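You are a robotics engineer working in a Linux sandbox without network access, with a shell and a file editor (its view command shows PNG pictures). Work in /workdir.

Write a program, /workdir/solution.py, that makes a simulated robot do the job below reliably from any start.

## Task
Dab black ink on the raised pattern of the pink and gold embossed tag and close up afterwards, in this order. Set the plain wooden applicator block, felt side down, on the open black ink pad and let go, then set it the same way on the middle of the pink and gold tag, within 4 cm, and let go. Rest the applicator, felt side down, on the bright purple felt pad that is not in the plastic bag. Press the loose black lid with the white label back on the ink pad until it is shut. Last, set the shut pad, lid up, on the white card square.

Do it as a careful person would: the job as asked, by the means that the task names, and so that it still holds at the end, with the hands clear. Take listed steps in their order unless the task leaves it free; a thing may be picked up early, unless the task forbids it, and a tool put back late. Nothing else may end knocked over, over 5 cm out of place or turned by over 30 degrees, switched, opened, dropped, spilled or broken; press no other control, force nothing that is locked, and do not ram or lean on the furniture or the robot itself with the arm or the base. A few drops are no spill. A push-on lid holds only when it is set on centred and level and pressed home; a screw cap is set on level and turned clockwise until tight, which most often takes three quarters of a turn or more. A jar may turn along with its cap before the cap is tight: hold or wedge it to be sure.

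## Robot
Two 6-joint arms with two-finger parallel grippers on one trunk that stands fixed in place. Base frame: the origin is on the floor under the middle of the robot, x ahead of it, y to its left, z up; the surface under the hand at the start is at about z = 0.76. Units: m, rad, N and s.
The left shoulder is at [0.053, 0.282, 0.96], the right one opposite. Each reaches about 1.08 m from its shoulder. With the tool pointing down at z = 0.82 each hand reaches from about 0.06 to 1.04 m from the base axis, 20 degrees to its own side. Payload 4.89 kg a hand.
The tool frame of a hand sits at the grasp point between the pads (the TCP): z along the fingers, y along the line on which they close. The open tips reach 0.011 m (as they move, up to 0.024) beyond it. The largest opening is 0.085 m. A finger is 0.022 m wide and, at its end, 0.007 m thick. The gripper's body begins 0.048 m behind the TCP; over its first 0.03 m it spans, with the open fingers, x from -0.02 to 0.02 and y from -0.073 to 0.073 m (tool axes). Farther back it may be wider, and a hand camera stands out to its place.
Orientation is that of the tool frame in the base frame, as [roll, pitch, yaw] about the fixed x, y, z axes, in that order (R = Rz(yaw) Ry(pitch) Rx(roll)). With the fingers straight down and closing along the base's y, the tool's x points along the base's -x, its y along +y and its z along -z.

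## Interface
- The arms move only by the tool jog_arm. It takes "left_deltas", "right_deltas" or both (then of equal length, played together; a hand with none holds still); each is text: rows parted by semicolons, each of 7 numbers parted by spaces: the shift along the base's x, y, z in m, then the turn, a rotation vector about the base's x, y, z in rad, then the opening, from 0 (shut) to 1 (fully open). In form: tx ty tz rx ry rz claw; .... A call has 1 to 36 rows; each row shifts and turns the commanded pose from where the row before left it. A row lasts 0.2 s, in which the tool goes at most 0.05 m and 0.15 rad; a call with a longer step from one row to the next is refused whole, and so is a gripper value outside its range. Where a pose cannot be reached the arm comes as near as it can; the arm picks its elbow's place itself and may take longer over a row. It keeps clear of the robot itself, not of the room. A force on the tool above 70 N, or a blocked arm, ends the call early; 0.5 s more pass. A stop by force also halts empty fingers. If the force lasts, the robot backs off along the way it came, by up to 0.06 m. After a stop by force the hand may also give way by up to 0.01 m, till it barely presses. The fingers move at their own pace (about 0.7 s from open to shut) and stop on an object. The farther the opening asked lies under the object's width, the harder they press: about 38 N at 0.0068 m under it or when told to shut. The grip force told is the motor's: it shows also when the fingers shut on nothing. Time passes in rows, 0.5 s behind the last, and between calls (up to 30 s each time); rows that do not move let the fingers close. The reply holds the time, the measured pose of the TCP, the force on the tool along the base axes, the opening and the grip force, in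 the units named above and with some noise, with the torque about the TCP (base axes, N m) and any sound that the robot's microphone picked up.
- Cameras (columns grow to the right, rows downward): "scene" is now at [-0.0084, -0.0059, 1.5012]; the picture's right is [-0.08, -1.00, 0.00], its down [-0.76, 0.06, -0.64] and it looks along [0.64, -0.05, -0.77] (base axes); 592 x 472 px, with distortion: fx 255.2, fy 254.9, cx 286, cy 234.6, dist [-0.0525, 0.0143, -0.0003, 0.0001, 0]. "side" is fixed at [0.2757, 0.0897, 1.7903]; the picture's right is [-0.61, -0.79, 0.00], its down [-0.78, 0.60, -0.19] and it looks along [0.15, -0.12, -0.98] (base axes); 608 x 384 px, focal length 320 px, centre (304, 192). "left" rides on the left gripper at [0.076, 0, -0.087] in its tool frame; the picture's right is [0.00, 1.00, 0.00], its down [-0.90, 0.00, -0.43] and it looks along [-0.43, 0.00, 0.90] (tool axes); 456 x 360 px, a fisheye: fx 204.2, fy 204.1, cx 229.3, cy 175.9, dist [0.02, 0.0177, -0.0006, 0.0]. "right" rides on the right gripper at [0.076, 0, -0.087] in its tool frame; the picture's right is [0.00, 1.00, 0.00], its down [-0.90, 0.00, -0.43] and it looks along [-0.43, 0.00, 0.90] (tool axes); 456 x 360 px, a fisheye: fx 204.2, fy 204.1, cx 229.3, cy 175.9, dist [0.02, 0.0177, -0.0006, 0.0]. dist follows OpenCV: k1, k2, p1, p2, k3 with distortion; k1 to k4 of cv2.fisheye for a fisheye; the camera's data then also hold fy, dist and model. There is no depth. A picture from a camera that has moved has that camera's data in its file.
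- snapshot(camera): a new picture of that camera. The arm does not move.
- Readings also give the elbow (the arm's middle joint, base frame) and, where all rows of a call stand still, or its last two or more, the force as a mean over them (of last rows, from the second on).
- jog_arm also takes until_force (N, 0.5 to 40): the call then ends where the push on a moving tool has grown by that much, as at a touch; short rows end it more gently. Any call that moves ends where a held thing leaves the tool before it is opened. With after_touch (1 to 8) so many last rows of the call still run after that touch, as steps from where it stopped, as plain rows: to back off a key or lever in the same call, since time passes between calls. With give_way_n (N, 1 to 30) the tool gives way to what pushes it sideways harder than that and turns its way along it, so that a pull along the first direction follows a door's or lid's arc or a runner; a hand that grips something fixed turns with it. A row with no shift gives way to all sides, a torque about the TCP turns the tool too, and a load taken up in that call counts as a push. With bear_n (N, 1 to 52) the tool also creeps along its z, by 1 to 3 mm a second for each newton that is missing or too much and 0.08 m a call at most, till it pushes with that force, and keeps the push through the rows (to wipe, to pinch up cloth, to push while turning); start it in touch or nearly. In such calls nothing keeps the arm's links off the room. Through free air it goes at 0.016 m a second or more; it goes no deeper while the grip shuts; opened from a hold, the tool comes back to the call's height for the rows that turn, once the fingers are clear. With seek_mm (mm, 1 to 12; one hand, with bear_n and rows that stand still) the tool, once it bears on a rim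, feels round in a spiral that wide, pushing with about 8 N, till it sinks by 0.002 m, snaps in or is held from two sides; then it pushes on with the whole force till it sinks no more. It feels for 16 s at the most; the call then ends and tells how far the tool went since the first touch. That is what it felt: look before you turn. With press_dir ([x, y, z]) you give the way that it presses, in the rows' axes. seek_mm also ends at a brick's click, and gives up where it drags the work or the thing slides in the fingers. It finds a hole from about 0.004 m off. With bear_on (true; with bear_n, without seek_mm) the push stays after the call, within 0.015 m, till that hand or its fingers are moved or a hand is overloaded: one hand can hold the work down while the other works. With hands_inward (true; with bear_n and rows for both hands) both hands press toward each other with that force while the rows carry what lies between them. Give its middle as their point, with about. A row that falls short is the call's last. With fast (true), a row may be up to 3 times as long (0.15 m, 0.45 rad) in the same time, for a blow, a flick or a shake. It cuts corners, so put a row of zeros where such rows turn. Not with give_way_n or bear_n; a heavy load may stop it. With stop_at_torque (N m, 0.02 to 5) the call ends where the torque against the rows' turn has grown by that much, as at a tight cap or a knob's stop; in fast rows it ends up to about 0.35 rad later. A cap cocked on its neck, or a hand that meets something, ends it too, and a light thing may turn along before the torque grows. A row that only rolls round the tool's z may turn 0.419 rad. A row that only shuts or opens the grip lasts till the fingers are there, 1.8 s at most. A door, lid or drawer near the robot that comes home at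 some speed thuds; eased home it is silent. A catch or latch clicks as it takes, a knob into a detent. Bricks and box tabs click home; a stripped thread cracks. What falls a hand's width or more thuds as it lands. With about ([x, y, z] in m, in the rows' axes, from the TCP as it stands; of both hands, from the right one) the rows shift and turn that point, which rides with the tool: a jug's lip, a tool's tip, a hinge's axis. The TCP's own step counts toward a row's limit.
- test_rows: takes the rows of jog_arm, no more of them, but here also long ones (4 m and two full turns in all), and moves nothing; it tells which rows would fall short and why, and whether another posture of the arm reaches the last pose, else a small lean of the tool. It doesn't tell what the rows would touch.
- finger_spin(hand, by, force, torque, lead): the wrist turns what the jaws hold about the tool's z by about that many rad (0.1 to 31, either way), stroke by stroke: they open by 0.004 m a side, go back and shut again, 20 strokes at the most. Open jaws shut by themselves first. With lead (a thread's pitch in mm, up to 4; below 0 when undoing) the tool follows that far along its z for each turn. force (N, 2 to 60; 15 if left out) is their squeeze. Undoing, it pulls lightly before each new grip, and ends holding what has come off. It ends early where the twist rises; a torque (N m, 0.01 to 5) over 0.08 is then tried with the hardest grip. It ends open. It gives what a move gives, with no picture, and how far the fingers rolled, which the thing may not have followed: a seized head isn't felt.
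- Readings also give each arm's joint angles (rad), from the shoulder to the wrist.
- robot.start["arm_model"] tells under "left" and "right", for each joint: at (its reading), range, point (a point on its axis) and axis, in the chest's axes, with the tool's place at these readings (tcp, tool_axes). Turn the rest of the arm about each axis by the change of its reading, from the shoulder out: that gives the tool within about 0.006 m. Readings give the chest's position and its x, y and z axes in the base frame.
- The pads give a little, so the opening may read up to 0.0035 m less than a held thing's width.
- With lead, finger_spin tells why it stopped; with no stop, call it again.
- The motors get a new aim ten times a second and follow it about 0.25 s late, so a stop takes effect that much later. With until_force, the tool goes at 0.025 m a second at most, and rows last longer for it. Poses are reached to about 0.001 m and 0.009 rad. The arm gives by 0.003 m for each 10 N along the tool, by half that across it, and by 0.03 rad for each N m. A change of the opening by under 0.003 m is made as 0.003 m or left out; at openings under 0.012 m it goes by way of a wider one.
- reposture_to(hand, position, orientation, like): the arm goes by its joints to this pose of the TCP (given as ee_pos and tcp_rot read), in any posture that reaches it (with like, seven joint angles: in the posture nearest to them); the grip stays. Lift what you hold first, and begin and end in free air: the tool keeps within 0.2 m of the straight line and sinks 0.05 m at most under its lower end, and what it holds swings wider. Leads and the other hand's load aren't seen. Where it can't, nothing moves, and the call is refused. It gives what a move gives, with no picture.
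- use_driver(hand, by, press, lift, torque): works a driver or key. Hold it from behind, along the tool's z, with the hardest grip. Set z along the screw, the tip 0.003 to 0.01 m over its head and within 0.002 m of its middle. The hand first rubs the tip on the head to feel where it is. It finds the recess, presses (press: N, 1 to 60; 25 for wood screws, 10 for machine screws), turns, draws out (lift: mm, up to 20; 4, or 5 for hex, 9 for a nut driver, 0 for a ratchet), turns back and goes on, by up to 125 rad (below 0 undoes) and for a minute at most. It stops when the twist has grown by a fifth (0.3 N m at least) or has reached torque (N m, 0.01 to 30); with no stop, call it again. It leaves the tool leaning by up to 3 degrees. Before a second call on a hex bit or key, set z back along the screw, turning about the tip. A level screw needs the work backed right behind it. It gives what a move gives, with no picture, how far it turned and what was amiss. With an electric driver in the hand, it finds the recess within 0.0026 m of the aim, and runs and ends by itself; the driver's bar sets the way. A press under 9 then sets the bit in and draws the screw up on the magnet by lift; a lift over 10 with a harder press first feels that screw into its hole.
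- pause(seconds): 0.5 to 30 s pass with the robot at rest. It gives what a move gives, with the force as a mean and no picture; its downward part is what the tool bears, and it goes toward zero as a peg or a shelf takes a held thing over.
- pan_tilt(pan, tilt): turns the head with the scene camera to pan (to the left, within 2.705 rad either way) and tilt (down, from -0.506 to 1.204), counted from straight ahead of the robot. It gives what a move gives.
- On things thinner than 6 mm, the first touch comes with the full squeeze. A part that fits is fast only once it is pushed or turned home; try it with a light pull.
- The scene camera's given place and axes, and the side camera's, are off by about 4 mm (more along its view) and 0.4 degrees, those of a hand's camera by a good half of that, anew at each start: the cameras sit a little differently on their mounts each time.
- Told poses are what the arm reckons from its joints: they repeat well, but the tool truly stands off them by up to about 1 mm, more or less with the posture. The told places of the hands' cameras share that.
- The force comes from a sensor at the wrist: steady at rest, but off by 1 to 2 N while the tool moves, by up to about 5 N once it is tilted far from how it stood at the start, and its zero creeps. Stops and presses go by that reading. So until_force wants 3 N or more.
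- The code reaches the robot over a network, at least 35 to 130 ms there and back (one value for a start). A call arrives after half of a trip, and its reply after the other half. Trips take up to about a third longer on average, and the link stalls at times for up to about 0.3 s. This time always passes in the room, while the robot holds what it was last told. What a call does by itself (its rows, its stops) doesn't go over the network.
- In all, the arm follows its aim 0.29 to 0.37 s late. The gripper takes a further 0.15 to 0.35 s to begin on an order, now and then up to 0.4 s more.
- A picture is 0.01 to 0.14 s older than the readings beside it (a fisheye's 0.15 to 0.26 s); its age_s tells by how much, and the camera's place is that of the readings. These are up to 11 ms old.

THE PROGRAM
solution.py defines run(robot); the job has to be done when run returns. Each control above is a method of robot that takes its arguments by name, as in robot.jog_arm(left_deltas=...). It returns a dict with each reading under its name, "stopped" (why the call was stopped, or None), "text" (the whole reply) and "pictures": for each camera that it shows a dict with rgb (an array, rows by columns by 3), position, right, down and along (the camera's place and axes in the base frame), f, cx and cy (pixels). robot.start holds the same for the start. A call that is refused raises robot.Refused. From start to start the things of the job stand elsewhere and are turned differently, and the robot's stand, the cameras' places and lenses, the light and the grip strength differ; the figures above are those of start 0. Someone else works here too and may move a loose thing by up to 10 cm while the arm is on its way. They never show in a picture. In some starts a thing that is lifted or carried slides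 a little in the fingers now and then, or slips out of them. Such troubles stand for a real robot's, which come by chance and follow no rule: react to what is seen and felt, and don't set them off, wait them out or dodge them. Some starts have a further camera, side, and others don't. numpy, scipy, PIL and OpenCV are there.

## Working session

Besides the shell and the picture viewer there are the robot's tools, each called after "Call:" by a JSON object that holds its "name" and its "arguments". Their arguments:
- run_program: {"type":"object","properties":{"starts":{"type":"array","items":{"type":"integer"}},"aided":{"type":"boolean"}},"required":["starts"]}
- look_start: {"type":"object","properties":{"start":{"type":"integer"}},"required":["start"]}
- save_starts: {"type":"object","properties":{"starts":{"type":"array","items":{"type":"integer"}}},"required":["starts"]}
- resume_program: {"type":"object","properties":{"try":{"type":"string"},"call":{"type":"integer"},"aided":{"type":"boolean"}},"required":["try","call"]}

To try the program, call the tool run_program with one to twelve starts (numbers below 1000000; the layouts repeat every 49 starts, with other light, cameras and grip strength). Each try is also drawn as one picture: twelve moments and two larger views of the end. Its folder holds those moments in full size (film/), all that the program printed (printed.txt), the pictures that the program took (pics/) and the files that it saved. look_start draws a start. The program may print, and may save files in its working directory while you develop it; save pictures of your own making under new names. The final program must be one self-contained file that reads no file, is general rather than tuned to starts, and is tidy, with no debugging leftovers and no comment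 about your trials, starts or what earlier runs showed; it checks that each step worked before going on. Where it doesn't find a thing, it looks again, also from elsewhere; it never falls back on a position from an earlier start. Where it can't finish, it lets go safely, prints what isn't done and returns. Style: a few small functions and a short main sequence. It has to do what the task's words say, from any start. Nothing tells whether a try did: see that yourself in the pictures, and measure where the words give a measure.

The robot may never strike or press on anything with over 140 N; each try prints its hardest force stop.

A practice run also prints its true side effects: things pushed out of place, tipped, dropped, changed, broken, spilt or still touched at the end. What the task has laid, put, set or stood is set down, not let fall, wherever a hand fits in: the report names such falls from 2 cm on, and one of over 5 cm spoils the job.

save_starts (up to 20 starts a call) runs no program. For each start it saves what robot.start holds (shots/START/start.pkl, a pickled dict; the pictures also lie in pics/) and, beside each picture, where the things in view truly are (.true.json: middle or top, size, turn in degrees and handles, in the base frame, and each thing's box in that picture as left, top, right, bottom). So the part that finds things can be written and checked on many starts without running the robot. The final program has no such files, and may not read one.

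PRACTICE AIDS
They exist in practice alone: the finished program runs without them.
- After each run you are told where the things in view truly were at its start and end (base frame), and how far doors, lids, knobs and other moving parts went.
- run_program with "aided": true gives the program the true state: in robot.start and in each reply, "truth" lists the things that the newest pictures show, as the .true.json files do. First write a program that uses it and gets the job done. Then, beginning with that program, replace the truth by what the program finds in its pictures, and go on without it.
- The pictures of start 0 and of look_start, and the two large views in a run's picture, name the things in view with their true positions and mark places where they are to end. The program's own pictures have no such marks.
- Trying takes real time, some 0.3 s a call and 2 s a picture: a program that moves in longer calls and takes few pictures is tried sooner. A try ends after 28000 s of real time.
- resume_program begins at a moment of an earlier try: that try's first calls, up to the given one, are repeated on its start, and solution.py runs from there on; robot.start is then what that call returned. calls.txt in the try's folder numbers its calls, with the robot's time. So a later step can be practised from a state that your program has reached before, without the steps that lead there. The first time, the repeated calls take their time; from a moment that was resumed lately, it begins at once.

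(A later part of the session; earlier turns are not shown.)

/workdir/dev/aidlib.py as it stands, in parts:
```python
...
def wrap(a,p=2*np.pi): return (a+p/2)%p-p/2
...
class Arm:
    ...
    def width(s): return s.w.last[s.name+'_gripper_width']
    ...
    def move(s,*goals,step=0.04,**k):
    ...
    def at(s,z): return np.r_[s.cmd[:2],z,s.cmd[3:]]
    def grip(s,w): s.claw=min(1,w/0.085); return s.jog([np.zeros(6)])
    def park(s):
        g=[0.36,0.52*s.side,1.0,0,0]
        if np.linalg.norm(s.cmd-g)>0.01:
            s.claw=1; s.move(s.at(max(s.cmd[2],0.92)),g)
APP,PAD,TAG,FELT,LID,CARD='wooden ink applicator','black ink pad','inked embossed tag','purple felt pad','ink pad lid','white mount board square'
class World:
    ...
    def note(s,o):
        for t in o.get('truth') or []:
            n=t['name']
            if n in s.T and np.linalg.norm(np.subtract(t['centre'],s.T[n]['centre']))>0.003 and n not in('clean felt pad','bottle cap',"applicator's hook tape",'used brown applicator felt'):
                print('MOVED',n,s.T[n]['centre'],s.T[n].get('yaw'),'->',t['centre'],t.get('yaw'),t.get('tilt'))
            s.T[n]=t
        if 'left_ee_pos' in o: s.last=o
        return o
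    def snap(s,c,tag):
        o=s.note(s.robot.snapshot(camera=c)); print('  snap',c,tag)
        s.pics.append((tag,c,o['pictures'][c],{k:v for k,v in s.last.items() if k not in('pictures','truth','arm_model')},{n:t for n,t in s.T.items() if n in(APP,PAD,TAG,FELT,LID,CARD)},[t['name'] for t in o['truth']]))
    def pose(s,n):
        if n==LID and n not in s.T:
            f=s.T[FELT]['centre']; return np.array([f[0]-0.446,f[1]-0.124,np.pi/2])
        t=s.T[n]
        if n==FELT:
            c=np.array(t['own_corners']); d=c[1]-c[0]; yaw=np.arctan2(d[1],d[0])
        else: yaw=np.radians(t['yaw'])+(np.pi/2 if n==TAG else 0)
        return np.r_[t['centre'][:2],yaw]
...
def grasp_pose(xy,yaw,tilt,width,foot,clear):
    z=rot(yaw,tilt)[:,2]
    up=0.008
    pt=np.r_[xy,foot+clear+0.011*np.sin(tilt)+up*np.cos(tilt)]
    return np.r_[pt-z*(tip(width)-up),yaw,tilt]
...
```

Call:
{"name": "run_program", "arguments": {"starts": [2,47,12], "aided": true}}

```text
start 2: the program ran to its end; ended at 68 s after 49 calls; force stops 0; side effects: none; picture: runs/011_start2/film.png
truly, at the start (base frame, m): wooden ink applicator middle [0.702, 0.139, 0.773], turned 78.0 degrees; black ink pad middle [0.613, -0.16, 0.768], turned -141.0 degrees; inked embossed tag middle [0.31, 0.179, 0.761], turned -153.0 degrees; purple felt pad middle [0.866, 0.124, 0.761], its own corners [[0.841, 0.131, 0.761], [0.866, 0.103, 0.761], [0.886, 0.113, 0.761], [0.868, 0.147, 0.761]], 100% lying open; white mount board square middle [0.447, -0.208, 0.761], turned -172.0 degrees; press lever middle [0.818, -0.385, 0.997], turned to -0.0 degrees (shut 0.0, open 80.0); upper die middle [0.762, -0.385, 0.848], slid to -0.0 (shut 0.0, open 0.038); fluted lid middle [0.621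, 0.339, 0.78], turned -120.0 degrees; embossing powder jar middle [0.621, 0.339, 0.771], turned -120.0 degrees; embossing press middle [0.77, -0.385, 0.837], turned -90.0 degrees; stained craft sheet middle [0.698, 0.125, 0.761], its own corners [[0.552, 0.226, 0.76], [0.566, 0.006, 0.76], [0.844, 0.024, 0.76], [0.83, 0.244, 0.76]], 100% lying open; ink pad lid middle [0.42, 0.0, 0.766], turned -90.0 degrees; smooth foil tag middle [0.78, -0.211, 0.761], turned -94.0 degrees; green felt pad middle [0.744, 0.335, 0.77], its own corners [[0.723, 0.345, 0.766], [0.739, 0.313, 0.771], [0.764, 0.323, 0.774], [0.751, 0.357, 0.77]], 100% lying open; speckled grey felt pad middle [0.776, 0.245, 0.762], its own corners [[0.753, 0.261, 0.761], [0.754, 0.232, 0.762], [0.798, 0.23, 0.762], [0.798, 0.258, 0.761]], 100% lying open; clean felt pad middle [0.745, 0.327, 0.763], its own corners [[0.735, 0.348, 0.762], [0.721, 0.326, 0.764], [0.755, 0.307, 0.765], [0.77, 0.328, 0.762]], 100% lying open
truly, at the end (base frame, m): wooden ink applicator middle [0.701, 0.139, 0.773], turned 78.0 degrees; black ink pad middle [0.613, -0.16, 0.768], turned -141.0 degrees; inked embossed tag middle [0.31, 0.179, 0.761], turned -153.0 degrees; purple felt pad middle [0.866, 0.124, 0.761], its own corners [[0.841, 0.131, 0.761], [0.866, 0.103, 0.761], [0.886, 0.113, 0.761], [0.868, 0.147, 0.761]], 100% lying open; white mount board square middle [0.447, -0.208, 0.761], turned -172.0 degrees; fluted lid middle [0.621, 0.339, 0.78], turned -120.0 degrees; embossing powder jar middle [0.621, 0.339, 0.771], turned -120.0 degrees; foil tape roll middle [0.706, 0.397, 0.768], turned -90.0 degrees
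truly, parts that move: press lever turns from 0 (shut) to 80 (open) degrees: -0 at the start, -0 to -0 on the way, -0 at the end; upper die slides from 0 (shut) to 38 (open) mm: -0 at the start, -0 to -0 on the way, -0 at the end
nk applicator [0.701, 0.139, 0.781] 78.0 -> [0.702, 0.139, 0.774] 78.0 1
  l 8 {'until_force': 3.5} -> 59.7 [0.7014, 0.1384, 0.7855] [-101.9   -0.2] [0.0, -0.2, -0.2] 0.036 31.9 ['stopped in row 6 (left hand): the force on the tool changed by as much as was asked; the commanded pose now li']
  l 1 {} -> 61.0 [0.7014, 0.1384, 0.7855] [-101.9   -0.2] [0.2, -0.3, -0.7] 0.0476 0.1 []
  l 2 {} -> 62.2 [0.7008, 0.1385, 0.8402] [-101.9   -0.2] [-0.7, -0.1, -1.2] 0.0476 0.1 []
  snap scene released
SHEET released [0.699, 0.129, 0.761] 0.764 app [0.701, 0.139, 0.773] [0.763, 0.784] 0 None [-0.7, -0.1, -1.2] 0.8402
  l 16 {} -> 66.5 [0.3589, 0.5197, 1.0009] [-0.1  0.4] [0.5, -0.5, 0.0] 0.0853 0.2 []
.
.
.
.
.
.
.
.
.
.
.
.
.
.
.
.
.
.
.
.
.
.
.
.
.
.
.
.
.
.
.
.
.
.
.
.
.
.
.
.
.
.
.
.
.
.
.
.
.
.
.
.
.
.
.
.
.
.
.
.
.
.
.
.
.
.
.
.
.
.
.
.
.
.
.
.
.
.
.
.
.
.
.
.
.
.
.
.
.
.
.
.
.
.
.
.
.
.
.
.
.
.
.
.
.
.
.
.
.
.
.
.
.
.
.
.
.
.
.
.
.
.
.
.
.
.
.
.
.
.
.
.
.
.
.
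.
.
.
.
.
.
.
.
.
.
.
.
.
.
.
.
.
.
.
.
.
.
.
.
.
.
.
.
.
.
.
.
.
.
.
.
.
.
.
.
.
.
.
.
.
.
.
.
.
.
.
.
.
.
.
.
.
.
.
.
.
.
.
.
.
.
.
.
.
.
.
.
.
.
.
.
.
.
.
.
.
.
.
.
.
.
.
.
.
.
.
.
.
.
.
.
.
.
.
.
.
.
.
.
.
.
.
.
.
.
.
.
.
.
.
.
.
.
.
.
.
.
.
.
.
.
.
.
.
.
.
.
.
.
.
.
.
.
.
.
.
.
.
.
.
.
.
.
.
.
.
.
.
.
.
.
.
.
.
.
.
.
.
.
.
.
.
.
.
.
.
.
.
.
.
.
.
.
.
.
.
.
.
.
.
.
.
.
.
.
.
.
.
.
.
.
.
.
.
.
.
.
.
.
.
.
.
.
.
.
.
.
.
.
.
.
.
.
.
.
.
.
.
.
.
.
.
.
.
.
.
.
.
.
.
.
.
.
.
.
.
.
.
.
.
.
.
.
.
.
.
.
.
.
.
.
.
.
.
.
.
.
.
.
.
.
.
.
.
.
.
.
.
.
.
.
.
.
.
.
.
.
.
.
.
.
.
.
.
.
.
.
.
.
.
.
.
.
.
.
.
.
.
.
.
.
.
.
.
.
.
.
.
.
.
.
.
.
.
.
.
.
.
.
.
.
.
.
.
.
.
.
.
.
.
.
.
.
.
.
.
.
.
.
.
.
.
.
.
.
.
.
.
.
.
.
.
.
.
.
.
.
.
.
.
.
.
.
.
.
.
.
.
.
.
.
.
.
.
.
.
.
.
.
.
.
.
.
.
.
.
.
.
.
.
.
.
.
.
.
.
.
.
.
.
.
.
.
.
.
.
.
.
.
.
.
.
.
.
.
.
.
.
.
.
.
.
.
.
.
.
.
.
.
.
.
.
.
.
.
.
.
.
.
.
.
.
.
.
.
.
.
.
.
.
.
.
.
.
.
.
.
.
.
.
.
.
.
.
.
.
.
.
.
.
.
.
.
.
.
.
.
.
.
.
.
.
.
.
.
.
.
.
.
.
.
.
.
.
.
.
.
.
.
.
.
.
.
.
.
.
.
.
.
.
.
.
.
.
.
.
.
.
.
.
.
.
.
.
.
.
.
.
.
.
.
.
.
.
.
.
.
.
.
.
.
.
.
.
.
.
.
.
.
.
.
.
.
.
.
.
.
.
.
.
.
.
.
.
.
.
.
.
.
.
.
.
.
.
.
.
.
.
.
.
.
.
.
.
.
.
.
.
.
.
.
.
.
.
.
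.
.
.
.
.
.
.
.
.
.
.
.
.
.
.
.
.
.
.
.
.
.
.
.
.
.
.
.
.
.
.
.
.
.
.
.
.
.
.
.
.
.
.
.
.
.
.
.
.
.
.
.
.
.
.
.
.
.
.
.
.
.
.
.
.
.
.
.
.
.
.
.
.
.
.
.
.
.
.
.
.
.
.
.
.
.
.
.
.
.
.
.
.
.
.
.
.
.
.
.
.
.
.
.
.
.
.
.
.
.
.
.
.
.
.
.
.
.
.
.
.
.
.
.
.
.
.
.
.
.
.
.
.
.
.
.
.
.
.
.
.
.
.
.
.
.
.
.
.
.
.
.
.
.
.
.
.
.
.
.
.
.
.
.
.

start 47: the program ran to its end; ended at 68 s after 49 calls; force stops 0; side effects: none; picture: runs/011_start47/film.png
truly, at the start (base frame, m): wooden ink applicator middle [0.814, 0.044, 0.773], turned -13.0 degrees; black ink pad middle [0.608, -0.238, 0.768], turned 65.0 degrees; inked embossed tag middle [0.483, 0.259, 0.761], turned -6.0 degrees; purple felt pad middle [0.966, 0.074, 0.761], its own corners [[0.941, 0.081, 0.761], [0.966, 0.053, 0.761], [0.986, 0.063, 0.761], [0.968, 0.097, 0.761]], 100% lying open; white mount board square middle [0.423, -0.149, 0.761], turned 0.0 degrees; fluted lid middle [0.721, 0.289, 0.78], turned -120.0 degrees; embossing powder jar middle [0.721, 0.289, 0.771], turned -120.0 degrees; ink pad lid middle [0.52, -0.05, 0.766], turned -90.0 degrees; foil tape roll middle [0.806, 0.347, 0.768], turned -90.0 degrees; green felt pad middle [0.844, 0.285, 0.77], its own corners [[0.823, 0.295, 0.766], [0.839, 0.263, 0.771], [0.863, 0.273, 0.774], [0.851, 0.307, 0.77]], 100% lying open; tan felt pad middle [0.84, 0.287, 0.767], its own corners [[0.822, 0.303, 0.763], [0.834, 0.266, 0.768], [0.857, 0.273, 0.771], [0.849, 0.309, 0.766]], 100% lying open; clean felt pad middle [0.845, 0.277, 0.763], its own corners [[0.835, 0.298, 0.762], [0.821, 0.276, 0.764], [0.855, 0.256, 0.765], [0.87, 0.278, 0.762]], 100% lying open; clean felt pad middle [0.852, 0.279, 0.767], its own corners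 [[0.842, 0.293, 0.764], [0.839, 0.264, 0.766], [0.862, 0.264, 0.769], [0.867, 0.294, 0.769]], 100% lying open; stained craft sheet middle [0.798, 0.075, 0.761], its own corners [[0.652, 0.176, 0.76], [0.666, -0.044, 0.76], [0.944, -0.026, 0.76], [0.93, 0.194, 0.76]], 100% lying open; magenta felt pad middle [0.857, 0.309, 0.765], its own corners [[0.848, 0.322, 0.762], [0.835, 0.302, 0.762], [0.867, 0.294, 0.767], [0.879, 0.316, 0.768]], 100% lying open; speckled grey felt pad middle [0.876, 0.195, 0.762], its own corners [[0.853, 0.211, 0.761], [0.854, 0.182, 0.762], [0.898, 0.179, 0.762], [0.898, 0.208, 0.761]], 100% lying open
truly, at the end (base frame, m): wooden ink applicator middle [0.813, 0.043, 0.773], turned -12.0 degrees; black ink pad middle [0.608, -0.238, 0.768], turned 65.0 degrees; inked embossed tag middle [0.483, 0.259, 0.761], turned -6.0 degrees; purple felt pad middle [0.966, 0.074, 0.761], its own corners [[0.941, 0.081, 0.761], [0.966, 0.053, 0.761], [0.986, 0.063, 0.761], [0.968, 0.097, 0.761]], 100% lying open; white mount board square middle [0.423, -0.149, 0.761], turned 0.0 degrees
truly, parts that move: upper die slides from 0 (shut) to 38 (open) mm: -0 at the start, -0 to -0 on the way, -0 at the end; press lever turns from 0 (shut) to 80 (open) degrees: -0 at the start, -0 to -0 on the way, -0 at the end

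  l 8 {'until_force': 3.5} -> 58.4 [0.8137, 0.0435, 0.786] [-12.    0.1] [0.3, 0.0, 2.1] 0.036 20.7 ['stopped in row 6 (left hand): the force on the tool changed by as much as was asked; the commanded pose now li']
MOVED wooden ink applicator [0.813, 0.043, 0.78] -12.0 -> [0.813, 0.043, 0.774] -12.0 1
  l 1 {} -> 59.7 [0.8137, 0.0436, 0.7848] [-12.    0.1] [0.1, 0.0, 0.3] 0.0488 0.0 []
  l 2 {} -> 60.8 [0.8134, 0.0435, 0.8396] [-12.    0.1] [0.1, 0.0, -0.6] 0.0488 0.1 []
  snap scene released
SHEET released [0.797, 0.073, 0.761] 0.769 app [0.813, 0.043, 0.773] [0.763, 0.784] 0 None [0.1, 0.0, -0.6] 0.8396
  l 20 {} -> 65.8 [0.3595, 0.5193, 0.9991] [0.1 0.2] [0.3, -0.3, -0.1] 0.0851 0.0 []
.
.
.
.
.
.
.
.
.
.
.
.
.
.
.
.
.
.
.
.
.
.
.
.
.
.
.
.
.
.
.
.
.
.
.
.
.
.
.
.
.
.
.
.
.
.
.
.
.
.
.
.
.
.
.
.
.
.
.
.
.
.
.
.
.
.
.
.
.
.
.
.
.
.
.
.
.
.
.
.
.
.
.
.
.
.
.
.
.
.
.
.
.
.
.
.
.
.
.
.
.
.
.
.
.
.
.
.
.
.
.
.
.
.
.
.
.
.
.
.
.
.
.
.
.
.
.
.
.
.
.
.
.
.
.
.
.
.
.
.
.
.
.
.
.
.
.
.
.
.
.
.
.
.
.
.
.
.
.
.
.
.
.
.
.
.
.
.
.
.
.
.
.
.
.
.
.
.
.
.
.
.
.
.
.
.
.
.
.
.
.
.
.
.
.
.
.
.
.
.
.
.
.
.
.
.
.
.
.
.
.
.
.
.
.
.
.
.
.
.
.
.
.
.
.
.
.
.
.
.
.
.
.
.
.
.
.
.
.
.
.
.
.
.
.
.
.
.
.
.
.
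.
.
.
.
.
.
.
.
.
.
.
.
.
.
.
.
.
.
.
.
.
.
.
.
.
.
.
.
.
.
.
.
.
.
.
.
.
.
.
.
.
.
.
.
.
.
.
.
.
.
.
.
.
.
.
.
.
.
.
.
.
.
.
.
.
.
.
.
.
.
.
.
.
.
.
.
.
.
.
.
.
.
.
.
.
.
.
.
.
.
.
.
.
.
.
.
.
.
.
.
.
.
.
.
.
.
.
.
.
.
.
.
.
.
.
.
.
.
.
.
.
.
.
.
.
.
.
.
.
.
.
.
.
.
.
.
.
.
.
.
.
.
.
.
.
.
.
.
.
.
.
.
.
.
.
.
.
.
.
.
.
.
.
.
.
.
.
.
.
.
.
.
.
.
.
.
.
.
.
.
.
.
.
.
.
.
.
.
.
.
.
.
.
.
.
.
.
.
.
.
.
.
.
.
.
.
.
.
.
.
.
.
.
.
.
.
.
.
.
.
.
.
.
.
.
.
.
.
.
.
.
.
.
.
.
.
.
.
.
.
.
.
.
.
.
.
.
.
.
.
.
.
.
.
.
.
.
.
.
.
.
.
.
.
.
.
.
.
.
.
.
.
.
.
.
.
.
.
.
.
.
.
.
.
.
.
.
.
.
.
.
.
.
.
.
.
.
.
.
.
.
.
.
.
.
.
.
.
.
.
.
.
.
.
.
.
.
.
.
.
.
.
.
.
.
.
.
.
.
.
.
.
.
.
.
.
.
.
.
.
.
.
.
.
.
.
.
.
.
.
.
.
.
.
.
.
.
.
.
.
.
.
.
.
.
.
.
.
.
.
.
.
.
.
.
.
.
.
.
.
.
.
.
.
.
.
.
.
.
.
.
.
.
.
.
.
.
.
.
.
.
.
.
.
.
.
.
.
.
.
.
.
.
.
.
.
.
.
.
.
.
.
.
.
.
.
.
.
.
.
.
.
.
.
.
.
.
.
.
.
.
.
.
.
.
.
.
.
.
.
.
.
.
.
.
.
.
.
.
.
.
.
.
.
.
.
.
.
.
.
.
.
.
.
.
.
.
.
.
.
.
.
.
.
.
.
.
.
.
.
.
.
.
.
.
.
.
.
.
.
.
.
.
.
.
.
.
.
.
.
.
.
.
.
.
.
.
.
.
.
.
.
.
.
.
.
.
.
.
.
.
.
.
.
.
.
.
.
.
.
.
.
.
.
.
.
.
.
.
.
.
.
.
.
.
.
.
.
.
.
.
.
.
.
.
.
.
.
.
.
.
.
.
.
.
.
.
.
.
.
.
.
.
.
.
.
.
.
.
.
.
.
.
.
.
.
.
.
.
.
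.
.
.
.
.
.
.
.
.
.
.
.
.
.
.
.
.
.
.
.
.
.
.
.
.
.
.
.
.
.
.
.
.
.
.
.
.
.
.
.
.
.
.
.
.
.
.
.
.

start 12: the program ran to its end; ended at 70 s after 49 calls; force stops 0; side effects: none; picture: runs/011_start12/film.png
truly, at the start (base frame, m): wooden ink applicator middle [0.712, 0.058, 0.773], turned 109.0 degrees; black ink pad middle [0.576, -0.125, 0.768], turned -9.0 degrees; inked embossed tag middle [0.406, 0.248, 0.761], turned -135.0 degrees; purple felt pad middle [0.866, 0.124, 0.761], its own corners [[0.841, 0.131, 0.761], [0.866, 0.103, 0.761], [0.886, 0.113, 0.761], [0.868, 0.147, 0.761]], 100% lying open; white mount board square middle [0.362, -0.278, 0.761], turned 68.0 degrees; upper die middle [0.762, -0.385, 0.848], slid to -0.0 (shut 0.0, open 0.038); press lever middle [0.818, -0.385, 0.997], turned to -0.0 degrees (shut 0.0, open 80.0); smooth foil tag middle [0.78, -0.211, 0.761], turned -94.0 degrees; embossing press middle [0.77, -0.385, 0.837], turned -90.0 degrees; embossed silver tag middle [0.755, -0.099, 0.761], turned -82.0 degrees; fluted lid middle [0.621, 0.339, 0.78], turned -120.0 degrees; embossing powder jar middle [0.621, 0.339, 0.771], turned -120.0 degrees; stained craft sheet middle [0.698, 0.125, 0.761], its own corners [[0.552, 0.226, 0.76], [0.566, 0.006, 0.76], [0.844, 0.024, 0.76], [0.83, 0.244, 0.76]], 100% lying open; ink pad lid middle [0.42, 0.0, 0.766], turned -90.0 degrees; heat tool switch middle [0.985, -0.205, 0.811], slid to 0.0 (shut 0.0, open 0.01); heat tool middle [0.985, -0.188, 0.784], turned -90.0 degrees
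truly, at the end (base frame, m): wooden ink applicator middle [0.709, 0.058, 0.773], turned 109.0 degrees; black ink pad middle [0.576, -0.125, 0.768], turned -9.0 degrees; inked embossed tag middle [0.406, 0.248, 0.761], turned -135.0 degrees; purple felt pad middle [0.866, 0.124, 0.761], its own corners [[0.841, 0.131, 0.761], [0.866, 0.103, 0.761], [0.886, 0.113, 0.761], [0.868, 0.147, 0.761]], 100% lying open; white mount board square middle [0.362, -0.278, 0.761], turned 68.0 degrees; fluted lid middle [0.621, 0.339, 0.78], turned -120.0 degrees; embossing powder jar middle [0.621, 0.339, 0.771], turned -120.0 degrees; foil tape roll middle [0.706, 0.397, 0.768], turned -90.0 degrees
truly, parts that move: upper die slides from 0 (shut) to 38 (open) mm: -0 at the start, -0 to -0 on the way, -0 at the end; press lever turns from 0 (shut) to 80 (open) degrees: -0 at the start, -0 to -0 on the way, -0 at the end; heat tool switch slides from 0 (shut) to 10 (open) mm: 0 at the start, 0 to 0 on the way, 0 at the end
5
MOVED wooden ink applicator [0.709, 0.059, 0.781] 109.0 -> [0.709, 0.058, 0.773] 109.0 1
  l 8 {'until_force': 3.5} -> 61.1 [0.7096, 0.0581, 0.7861] [-71.2   0.1] [-0.4, 0.0, 1.1] 0.036 25.5 ['stopped in row 6 (left hand): the force on the tool changed by as much as was asked; the commanded pose now li']
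  l 1 {} -> 62.5 [0.7096, 0.0581, 0.7861] [-71.2   0.1] [-0.3, 0.0, 0.3] 0.048 0.1 []
  l 2 {} -> 63.6 [0.7096, 0.0581, 0.84] [-71.2   0.1] [0.0, 0.2, -0.4] 0.048 0.1 []
  snap scene released
SHEET released [0.695, 0.124, 0.761] 0.765 app [0.709, 0.058, 0.773] [0.763, 0.784] 1 None [0.0, 0.2, -0.4] 0.84
  l 18 {} -> 68.1 [0.3598, 0.5194, 0.999] [-0.3  0.1] [-0.4, -0.4, 0.2] 0.0848 0.1 []
.
.
.
.
.
.
.
.
.
.
.
.
.
.
.
.
.
.
.
.
.
.
.
.
.
.
.
.
.
.
.
.
.
.
.
.
.
.
.
.
.
.
.
.
.
.
.
.
.
.
.
.
.
.
.
.
.
.
.
.
.
.
.
.
.
.
.
.
.
.
.
.
.
.
.
.
.
.
.
.
.
.
.
.
.
.
.
.
.
.
.
.
.
.
.
.
.
.
.
.
.
.
.
.
.
.
.
.
.
.
.
.
.
.
.
.
.
.
.
.
.
.
.
.
.
.
.
.
.
.
.
.
.
.
.
.
.
.
.
.
.
.
.
.
.
.
.
.
.
.
.
.
.
.
.
.
.
.
.
.
.
.
.
.
.
.
.
.
.
.
.
.
.
.
.
.
.
.
.
.
.
.
.
.
.
.
.
.
.
.
.
.
.
.
.
.
.
.
.
.
.
.
.
.
.
.
.
.
.
.
.
.
.
.
.
.
.
.
.
.
.
.
.
.
.
.
.
.
.
.
.
.
.
.
.
.
.
.
.
.
.
.
.
.
.
.
.
.
.
.
.
.
.
.
.
.
.
.
.
.
.
.
.
.
.
.
.
.
.
.
.
.
.
.
.
.
.
.
.
.
.
.
.
.
.
.
.
.
.
.
.
.
.
.
.
.
.
.
.
.
.
.
.
.
.
.
.
.
.
.
.
.
.
.
.
.
.
.
.
.
.
.
.
.
.
.
.
.
.
.
.
.
.
.
.
.
.
.
.
.
.
.
.
.
.
.
.
.
.
.
.
.
.
.
.
.
.
.
.
.
.
.
.
.
.
.
.
.
.
.
.
.
.
.
.
.
.
.
.
.
.
.
.
.
.
.
.
.
.
.
.
.
.
.
.
.
.
.
.
.
.
.
.
.
.
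.
.
.
.
.
.
.
.
.
.
.
.
.
.
.
.
.
.
.
.
.
.
.
.
.
.
.
.
.
.
.
.
.
.
.
.
.
.
.
.
.
.
.
.
.
.
.
.
.
.
.
.
.
.
.
.
.
.
.
.
.
.
.
.
.
.
.
.
.
.
.
.
.
.
.
.
.
.
.
.
.
.
.
.
.
.
.
.
.
.
.
.
.
.
.
.
.
.
.
.
.
.
.
.
.
.
.
.
.
.
.
.
.
.
.
.
.
.
.
.
.
.
.
.
.
.
.
.
.
.
.
.
.
.
.
.
.
.
.
.
.
.
.
.
.
.
.
.
.
.
.
.
.
.
.
.
.
.
.
.
.
.
.
.
.
.
.
.
.
.
.
.
.
.
.
.
.
.
.
.
.
.
.
.
.
.
.
.
.
.
.
.
.
.
.
.
.
.
.
.
.
.
.
.
.
.
.
.
.
.
.
.
.
.
.
.
.
.
.
.
.
.
.
.
.
.
.
.
.
.
.
.
.
.
.
.
.
.
.
.
.
.
.
.
.
.
.
.
.
.
.
.
.
.
.
.
.
.
.
.
.
.
.
.
.
.
.
.
.
.
.
.
.
.
.
.
.
.
.
.
.
.
.
.
.
.
.
.
.
.
.
.
.
.
.
.
.
.
.
.
.
.
.
.
.
.
.
.
.
.
.
.
.
.
.
.
.
.
.
.
.
.
.
.
.
.
.
.
.
.
.
.
.
.
.
.
.
.
.
.
.
.
.
.
.
.
.
.
.
.
.
.
.
.
.
.
.
.
.
.
.
.
.
.
.
.
.
.
.
.
.
.
.
.
.
.
.
.
.
.
.
.
.
.
.
.
.
.
.
.
.
.
.
.
.
.
.
.
.
.
.
.
.
.
.
.
.
.
.
.
.
.
.
.
.
.
.
.
.
.
.
.
.
.
.
.
.
.
.
.
.
.
.
.
.
.
.
.
.
.
.
.
.
.
.
.
.
.
.
.
.
.
.
.
.
.
.
.
.
.
.
.
.
.
.
.
.
.
.
.
.
.
.
.
.
.
.
.
.
.
.
.
.
.
.
.
.
.
.
.
.
.
.
.
.
```

```bash
cd /workdir && for d in runs/011*; do echo $d; grep SHEET $d/printed.txt | cut -c1-200; done
```

```text
runs/011_start12
SHEET begin [0.698, 0.125, 0.761] 0.763 app [0.712, 0.058, 0.773] [0.763, 0.784] 0 None [-0.1, 0.0, -0.2] 1.0006
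SHEET pressed 0 [0.699, 0.125, 0.761] 0.765 app [0.714, 0.058, 0.773] [0.763, 0.784] 1 None [-0.1, 0.5, 7.5] 0.7837
SHEET shut [0.699, 0.125, 0.761] 0.77 app [0.713, 0.058, 0.776] [0.765, 0.787] 1 None [1.2, 1.5, 8.8] 0.7848
SHEET lifted [0.697, 0.125, 0.761] 0.767 app [0.711, 0.058, 0.783] [0.772, 0.794] 1 None [-0.1, 0.3, -0.5] 0.7921
SHEET released [0.697, 0.125, 0.761] 0.765 app [0.711, 0.058, 0.773] [0.763, 0.784] 0 None [0.1, 0.3, -0.1] 0.8392
SHEET pressed 1 [0.697, 0.125, 0.761] 0.766 app [0.711, 0.058, 0.774] [0.763, 0.784] 1 None [-0.8, -0.3, 8.0] 0.7801
SHEET shut [0.698, 0.124, 0.762] 0.77 app [0.711, 0.057, 0.778] [0.764, 0.791] 6 None [-0.1, -1.2, 10.2] 0.7808
SHEET lifted [0.697, 0.125, 0.761] 0.765 app [0.71, 0.058, 0.785] [0.772, 0.798] 6 None [0.1, 0.3, -0.9] 0.7884
SHEET released [0.697, 0.125, 0.761] 0.765 app [0.71, 0.058, 0.773] [0.763, 0.784] 1 None [-0.4, 0.1, 0.2] 0.8402
SHEET pressed 0 [0.697, 0.125, 0.761] 0.766 app [0.71, 0.059, 0.774] [0.763, 0.784] 1 None [0.3, 0.3, 7.9] 0.7846
SHEET shut [0.696, 0.125, 0.761] 0.765 app [0.71, 0.059, 0.773] [0.763, 0.784] 1 None [-0.6, 0.2, 7.7] 0.7857
SHEET lifted [0.695, 0.124, 0.761] 0.765 app [0.709, 0.059, 0.781] [0.77, 0.791] 1 None [-0.1, -0.6, -0.2] 0.7935
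SHEET released [0.695, 0.124, 0.761] 0.765 app [0.709, 0.058, 0.773] [0.763, 0.784] 1 None [0.0, 0.2, -0.4] 0.84
runs/011_start2
SHEET begin [0.698, 0.125, 0.761] 0.763 app [0.702, 0.139, 0.773] [0.763, 0.784] 0 None [0.3, -0.4, 0.1] 1.0003
SHEET pressed 0 [0.699, 0.125, 0.761] 0.764 app [0.702, 0.139, 0.773] [0.763, 0.784] 0 None [0.0, 0.1, 6.2] 0.7835
SHEET shut [0.699, 0.124, 0.761] 0.77 app [0.702, 0.139, 0.775] [0.764, 0.786] 1 None [0.0, 1.1, 9.9] 0.7845
SHEET lifted [0.699, 0.125, 0.761] 0.765 app [0.701, 0.139, 0.783] [0.772, 0.793] 1 None [-0.4, -0.1, -0.8] 0.7922
SHEET released [0.699, 0.125, 0.761] 0.764 app [0.701, 0.139, 0.773] [0.763, 0.784] 0 None [-0.3, -0.2, -0.6] 0.84
SHEET pressed 1 [0.7, 0.126, 0.762] 0.769 app [0.701, 0.138, 0.774] [0.763, 0.784] 1 None [-2.1, -0.9, 7.3] 0.78
SHEET shut [0.7, 0.127, 0.762] 0.767 app [0.702, 0.138, 0.774] [0.763, 0.784] 1 None [-2.1, -1.5, 11.3] 0.7818
SHEET lifted [0.7, 0.128, 0.761] 0.765 app [0.702, 0.139, 0.781] [0.77, 0.791] 1 None [0.7, -0.1, 0.0] 0.7887
SHEET released [0.7, 0.128, 0.761] 0.763 app [0.702, 0.139, 0.773] [0.763, 0.784] 0 None [-0.3, -0.3, -0.5] 0.8398
SHEET pressed 0 [0.7, 0.129, 0.761] 0.765 app [0.702, 0.139, 0.773] [0.763, 0.784] 0 None [0.8, -0.2, 7.0] 0.7838
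SHEET shut [0.7, 0.129, 0.761] 0.765 app [0.703, 0.139, 0.774] [0.763, 0.784] 0 None [2.6, -0.5, 7.6] 0.7848
SHEET lifted [0.699, 0.129, 0.761] 0.765 app [0.701, 0.139, 0.781] [0.77, 0.791] 1 None [-0.2, -0.1, -0.3] 0.7922
SHEET released [0.699, 0.129, 0.761] 0.764 app [0.701, 0.139, 0.773] [0.763, 0.784] 0 None [-0.7, -0.1, -1.2] 0.8402
runs/011_start47
SHEET begin [0.798, 0.075, 0.761] 0.763 app [0.814, 0.044, 0.773] [0.763, 0.784] 0 None [-0.1, -0.4, 0.2] 0.9992
SHEET pressed 0 [0.798, 0.075, 0.761] 0.763 app [0.814, 0.044, 0.773] [0.763, 0.783] 0 None [0.6, -0.2, 5.0] 0.7839
SHEET shut [0.799, 0.074, 0.762] 0.769 app [0.814, 0.043, 0.775] [0.764, 0.786] 1 None [0.1, 0.4, 6.9] 0.7847
SHEET lifted [0.798, 0.075, 0.761] 0.766 app [0.813, 0.044, 0.782] [0.771, 0.793] 1 None [-0.3, -0.1, -0.5] 0.7926
SHEET released [0.798, 0.075, 0.761] 0.766 app [0.814, 0.044, 0.773] [0.763, 0.784] 0 None [0.0, -0.1, -0.5] 0.8398
SHEET pressed 1 [0.798, 0.075, 0.761] 0.766 app [0.814, 0.044, 0.773] [0.763, 0.784] 0 None [-0.9, 0.6, 7.4] 0.7811
SHEET shut [0.798, 0.074, 0.761] 0.772 app [0.815, 0.045, 0.777] [0.764, 0.789] 5 None [0.7, 0.0, 7.9] 0.7817
SHEET lifted [0.796, 0.075, 0.761] 0.768 app [0.813, 0.045, 0.785] [0.772, 0.797] 5 None [0.3, 0.3, -0.5] 0.7893
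SHEET released [0.797, 0.075, 0.761] 0.766 app [0.814, 0.044, 0.773] [0.763, 0.784] 0 None [-0.1, 0.3, -0.3] 0.839
SHEET pressed 0 [0.797, 0.075, 0.761] 0.766 app [0.814, 0.043, 0.773] [0.763, 0.784] 1 None [-1.0, 0.5, 6.6] 0.784
SHEET shut [0.798, 0.074, 0.764] 0.776 app [0.813, 0.043, 0.779] [0.768, 0.791] 2 None [-1.3, 0.4, 8.1] 0.7848
SHEET lifted [0.797, 0.074, 0.762] 0.769 app [0.813, 0.044, 0.787] [0.775, 0.798] 2 None [0.0, 0.2, -0.7] 0.7925
SHEET released [0.797, 0.073, 0.761] 0.769 app [0.813, 0.043, 0.773] [0.763, 0.784] 0 None [0.1, 0.0, -0.6] 0.8396
```

```bash
cd /workdir && grep -rl "hook tape" runs shots --include=* 2>/dev/null | grep -v solution.py | head -10; python3 - <<'EOF'
import pickle,glob
for f in sorted(glob.glob('/workdir/runs/*/pics.pkl')):
    try:
        P=pickle.load(open(f,'rb'))
        r=[(e[0],e[1],[n for n in e[5] if 'hook' in n or 'used brown' in n]) for e in P if len(e)>5 and any('hook' in n or 'used brown' in n for n in e[5])]
        print(f.split('/')[-2],r[:8])
    except Exception as e: print(f,e)
EOF
cat shots/45/pics/000_side.true.json | python3 -c "
import json,sys
d=json.load(sys.stdin); print([k for k in d]); print([ (t['name'],'box' in t) for t in d['things']])"
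```

```text
runs/007_start26/pics.pkl
runs/007_start26/printed.txt
runs/004_start2/pics.pkl
runs/007_start39/pics.pkl
runs/007_start39/printed.txt
runs/005_start2/pics.pkl
004_start2 []
005_start2 []
006_start2 []
007_start0 [('1:target', 'right', ['used brown applicator felt']), ('3:grip', 'left', ['used brown applicator felt'])]
007_start26 [('1:grip', 'right', ["applicator's hook tape", 'used brown applicator felt']), ('1:over', 'right', ["applicator's hook tape", 'used brown applicator felt']), ('1:after', 'right', ['used brown applicator felt']), ('2:scene', 'scene', ['used brown applicator felt']), ('2:thing', 'left', ['used brown applicator felt']), ('2:hover', 'left', ['used brown applicator felt']), ('2:grip', 'left', ['used brown applicator felt']), ('2:over', 'left', ['used brown applicator felt'])]
007_start39 [('1:grip', 'left', ["applicator's hook tape", 'used brown applicator felt']), ('1:over', 'left', ["applicator's hook tape", 'used brown applicator felt']), ('1:after', 'left', ['used brown applicator felt']), ('2:scene', 'scene', ['used brown applicator felt'])]
008_start0 [('0', 'right', ['used brown applicator felt']), ('0.01', 'right', ['used brown applicator felt']), ('0.02', 'right', ['used brown applicator felt']), ('0.035', 'right', ['used brown applicator felt']), ('0.05', 'right', ['used brown applicator felt'])]
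008_start2 []
008_start47 []
009_start0 []
009_start2 [('0.02', 'scene', ['used brown applicator felt']), ('0.03', 'scene', ['used brown applicator felt']), ('0.05', 'scene', ['used brown applicator felt']), ('0.07', 'scene', ['used brown applicator felt']), ('0.1', 'scene', ['used brown applicator felt']), ('0.14', 'scene', ['used brown applicator felt']), ('e', 'left', ['used brown applicator felt']), ('e', 'right', ['used brown applicator felt'])]
009_start47 [('e', 'right', ['used brown applicator felt']), ('e', 'left', ['used brown applicator felt'])]
010_start2 []
010_start47 []
011_start12 []
011_start2 []
011_start47 []
['time_s', 'things']
[('wooden ink applicator', True), ('black ink pad', True), ('inked embossed tag', True), ('purple felt pad', True), ('white mount board square', True), ('fluted lid', True), ('upper die', True), ('embossing powder jar', False), ('press lever', True), ('used brown applicator felt', False), ('smooth foil tag', True), ('ink pad lid', True), ('embossed silver tag', True), ('embossing press', True), ('stained craft sheet', True), ('foil tape roll', True)]
```

```bash
cd /workdir && sed -n 1,26p runs/010_start2/printed.txt | cut -c1-200; echo; sed -n 1,26p runs/010_start47/printed.txt | cut -c1-200; grep -E "hook|used" runs/007_start26/printed.txt | head -5 | cut -c1-300
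```

```text
  l 11 {} -> 2.9 [0.3588, 0.5191, 1.0003] [0.  0.1] [-0.7, -0.4, -0.8] 0.0853 0.2 []
  r 11 {} -> 5.9 [0.3597, -0.5199, 0.999] [0.  0.2] [0.5, 0.7, 0.5] 0.0853 0.0 []
  snap scene s
[0.702      0.139      0.78913546 1.36135682 0.        ] [ 0.69809294  0.22237871  0.78632696 -1.13446401  0.6       ] True
  l 15 {} -> 11.1 [0.698, 0.2215, 0.799] [-65.1  34.3] [0.3, -1.5, 0.1] 0.0 26.5 []
  l 12 {'until_force': 4} -> 13.7 [0.6978, 0.2217, 0.7862] [-65.1  34.3] [0.1, -1.3, 0.7] 0.0 26.6 ['stopped in row 10 (left hand): the force on the tool changed by as much as was asked; the commanded
  l 3 {} -> 15.1 [0.6979, 0.2218, 0.786] [-65.1  34.5] [-1.5, -1.5, 8.4] 0.0 26.8 []
  OFF [ 0.69809294  0.22237871  0.7822     -1.13446401  0.6       ] [ 0.6979      0.2218      0.786      -1.13642556  0.602     ]
  r 21 {} -> 20.0 [0.7016, 0.139, 0.8089] [77.8 -0.1] [0.1, -0.1, 0.6] 0.0531 0.0 []
  r 3 {} -> 21.4 [0.7014, 0.1388, 0.7894] [77.8 -0.1] [0.0, 0.6, 0.1] 0.0531 0.1 []
  r 1 {} -> 23.6 [0.702, 0.1391, 0.7895] [77.9 -0. ] [0.4, 0.5, 0.5] 0.036 32.3 []
  snap scene 0
SHEET ([0.699, 0.125, 0.761], 0.763, [[0.552, 0.227, 0.76], [0.566, 0.006, 0.76], [0.845, 0.024, 0.76], [0.831, 0.244, 0.76]]) None [-1.5, -1.5, 8.7] [0.4, 0.5, 0.5]
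  r 1 {} -> 24.7 [0.7018, 0.1393, 0.7906] [77.9 -0. ] [0.0, 0.1, 0.0] 0.036 32.8 []
MOVED wooden ink applicator [0.702, 0.139, 0.775] 78.0 -> [0.702, 0.129, 0.776] 78.0 0
  r 3 {} -> 26.0 [0.7016, 0.1298, 0.7915] [77.8  0. ] [0.1, 1.0, -0.2] 0.036 32.8 []
  snap scene 0.01
SHEET ([0.699, 0.125, 0.761], 0.763, [[0.552, 0.226, 0.76], [0.566, 0.006, 0.76], [0.845, 0.024, 0.76], [0.831, 0.244, 0.76]]) None [-1.7, -1.6, 8.9] [0.1, 1.0, -0.2]
MOVED wooden ink applicator [0.702, 0.129, 0.776] 78.0 -> [0.702, 0.119, 0.775] 78.0 0
  r 2 {} -> 27.3 [0.7022, 0.1196, 0.7912] [77.9 -0. ] [0.2, 0.9, 0.0] 0.036 32.9 []
  snap scene 0.02
SHEET ([0.699, 0.125, 0.761], 0.763, [[0.553, 0.226, 0.76], [0.566, 0.006, 0.76], [0.845, 0.024, 0.76], [0.831, 0.244, 0.76]]) None [-1.3, -1.4, 8.4] [0.2, 0.9, 0.0]
MOVED wooden ink applicator [0.702, 0.119, 0.775] 78.0 -> [0.703, 0.099, 0.775] 78.0 0
  r 5 {} -> 29.2 [0.7026, 0.0992, 0.7912] [77.8  0. ] [0.2, 0.7, -0.1] 0.036 32.7 []
  snap scene 0.04
SHEET ([0.699, 0.125, 0.761], 0.763, [[0.552, 0.226, 0.76], [0.566, 0.006, 0.76], [0.845, 0.024, 0.76], [0.831, 0.244, 0.76]]) None [-1.4, -1.3, 8.8] [0.2, 0.7, -0.1]

  l 12 {} -> 3.1 [0.3597, 0.5194, 0.9994] [-0.   0.2] [-0.1, -0.4, 0.1] 0.0851 0.0 []
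  r 11 {} -> 6.0 [0.3599, -0.5193, 0.9994] [0.  0.2] [-0.4, 0.5, -0.3] 0.0851 0.1 []
  snap scene s
[ 0.814       0.044       0.78913546 -0.2268928   0.        ] [ 0.81009294  0.12737871  0.78632696 -1.13446401  0.6       ] True
  l 19 {} -> 11.8 [0.8091, 0.1277, 0.7981] [-65.2  34.6] [0.7, 0.1, 0.0] 0.0 17.3 []
  l 12 {'until_force': 4} -> 14.2 [0.8091, 0.1283, 0.7871] [-65.1  34.6] [0.8, -0.4, 1.3] 0.0 17.0 ['stopped in row 9 (left hand): the force on the tool changed by as much as was asked; the commanded 
  l 3 {} -> 15.5 [0.809, 0.1283, 0.787] [-65.1  34.7] [-0.7, -0.6, 8.1] 0.0 16.5 []
  OFF [ 0.81009294  0.12737871  0.7831     -1.13446401  0.6       ] [ 0.809      0.1283     0.787     -1.1366855  0.606    ]
  r 21 {} -> 20.4 [0.8141, 0.0448, 0.8088] [-12.9  -0. ] [0.4, 0.1, 0.6] 0.0531 0.0 []
  r 3 {} -> 21.7 [0.8145, 0.0446, 0.7895] [-12.9   0.1] [-0.3, 0.2, 0.6] 0.0531 0.0 []
  r 1 {} -> 23.2 [0.8142, 0.0451, 0.7896] [-12.8   0.1] [0.1, -0.5, 0.7] 0.036 21.7 []
  snap scene 0
SHEET ([0.798, 0.075, 0.761], 0.767, [[0.652, 0.176, 0.76], [0.667, -0.044, 0.761], [0.944, -0.026, 0.762], [0.93, 0.194, 0.76]]) None [-0.9, -0.5, 8.1] [0.1, -0.5, 0.7]
  r 1 {} -> 24.2 [0.814, 0.0455, 0.791] [-12.9   0.1] [0.2, 0.0, -0.2] 0.036 22.0 []
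MOVED wooden ink applicator [0.815, 0.045, 0.775] -13.0 -> [0.815, 0.035, 0.775] -13.0 1
MOVED black felt pad [0.894, 0.158, 0.762] None -> [0.895, 0.155, 0.762] None None
  r 3 {} -> 25.5 [0.8144, 0.0355, 0.791] [-12.8   0.1] [0.0, 1.8, -0.5] 0.036 21.9 []
  snap scene 0.01
SHEET ([0.796, 0.076, 0.761], 0.765, [[0.654, 0.182, 0.76], [0.66, -0.038, 0.76], [0.938, -0.031, 0.76], [0.933, 0.189, 0.76]]) None [-0.4, -0.4, 8.3] [0.0, 1.8, -0.5]
MOVED wooden ink applicator [0.815, 0.035, 0.775] -13.0 -> [0.815, 0.025, 0.776] -13.0 1
  r 2 {} -> 26.8 [0.8143, 0.0256, 0.7917] [-12.9   0.2] [-0.2, 1.9, -0.4] 0.036 22.0 []
  snap scene 0.02
SHEET ([0.795, 0.076, 0.762], 0.766, [[0.655, 0.185, 0.76], [0.657, -0.035, 0.76], [0.935, -0.034, 0.76], [0.934, 0.186, 0.76]]) None [0.4, -1.4, 8.4] [-0.2, 1.9, -0.4]
MOVED wooden ink applicator [0.815, 0.025, 0.775] -13.0 -> [0.815, 0.005, 0.775] -13.0 1
  r 4 {} -> 28.4 [0.8142, 0.0049, 0.7912] [-12.9   0.1] [-0.7, 0.5, -0.2] 0.036 21.3 []
  snap scene 0.04
MOVED applicator's hook tape [1.023, -0.032, 0.764] -4.0 -> [0.685, -0.215, 0.799] 70.0 180
MOVED used brown applicator felt [1.023, -0.032, 0.761] -4.0 -> [0.685, -0.215, 0.796] 70.0 180
MOVED applicator's hook tape [0.685, -0.215, 0.799] 70.0 -> [0.685, -0.215, 0.78] 70.0 180
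MOVED used brown applicator felt [0.685, -0.215, 0.796] 70.0 -> [0.685, -0.215, 0.778] 70.0 180
MOVED used brown applicator felt [0.684, -0.215, 0.778] 69.0 -> [0.505, 0.289, 0.797] 109.0 180
```

```bash
cd /workdir && cat > dev/exp_stretch.py <<'EOF'

def run(robot):
    import builtins
    log=open('log.txt','w'); builtins_print=print
    globals()['print']=lambda *a,**k: builtins_print(*a,file=log,flush=True)
    w=World(robot)
    for a in w.arms: a.park()
    w.note(robot.pan_tilt(pan=0.0,tilt=0.85)); w.snap('scene','s')
    def sh(tag):
        w.snap('scene',tag)
        t=w.T.get('stained craft sheet'); a=w.T[APP]; builtins_print(tag,t['top_z'],'app',a['foot_top_z'][0],a['tilt'],w.last[arm.name+'_wrist_force'][2],arm.width()); return t['top_z']
    L,R=w.arms; p=w.pose(APP); arm=L if p[1]>0 else R
    for k,wd in ((0,0.036),(1,0.056)):
        p=w.pose(APP)
        yaw=wrap(p[2]+k*np.pi/2+0.5*arm.side,np.pi)-0.5*arm.side
        a=grasp_pose(p[:2],yaw,0,wd,0.76,0.006)
        arm.claw=(wd+0.012)/0.085; arm.move(np.r_[a[:2],0.84,a[3:]],a+[0,0,.02,0,0]); arm.move(a,step=0.01); arm.grip(wd+0.003)
        arm.move(a-[0,0,.012,0,0],step=0.002,until_force=10); arm.move(arm.at(arm.cmd[2]-0.007),step=0.002); sh('pressed %d'%k)
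        arm.grip(wd+0.008); sh('spread')
        arm.grip(wd+0.016); sh('spread')
        arm.move(a,step=0.004); sh('up')
        arm.grip(0)
        z=arm.cmd[2]
        arm.move(arm.at(z+0.010),step=0.002); top=sh('LIFTED')
        arm.move(arm.at(z-0.003),step=0.002,until_force=3.5); arm.grip(wd+0.012); arm.move(arm.at(0.84))
        if top<0.769: break
    arm.park(); robot.pan_tilt(pan=0.0,tilt=-0.4)
EOF
cat dev/aidlib.py dev/exp_stretch.py > solution.py
```

```text
(no output)
```

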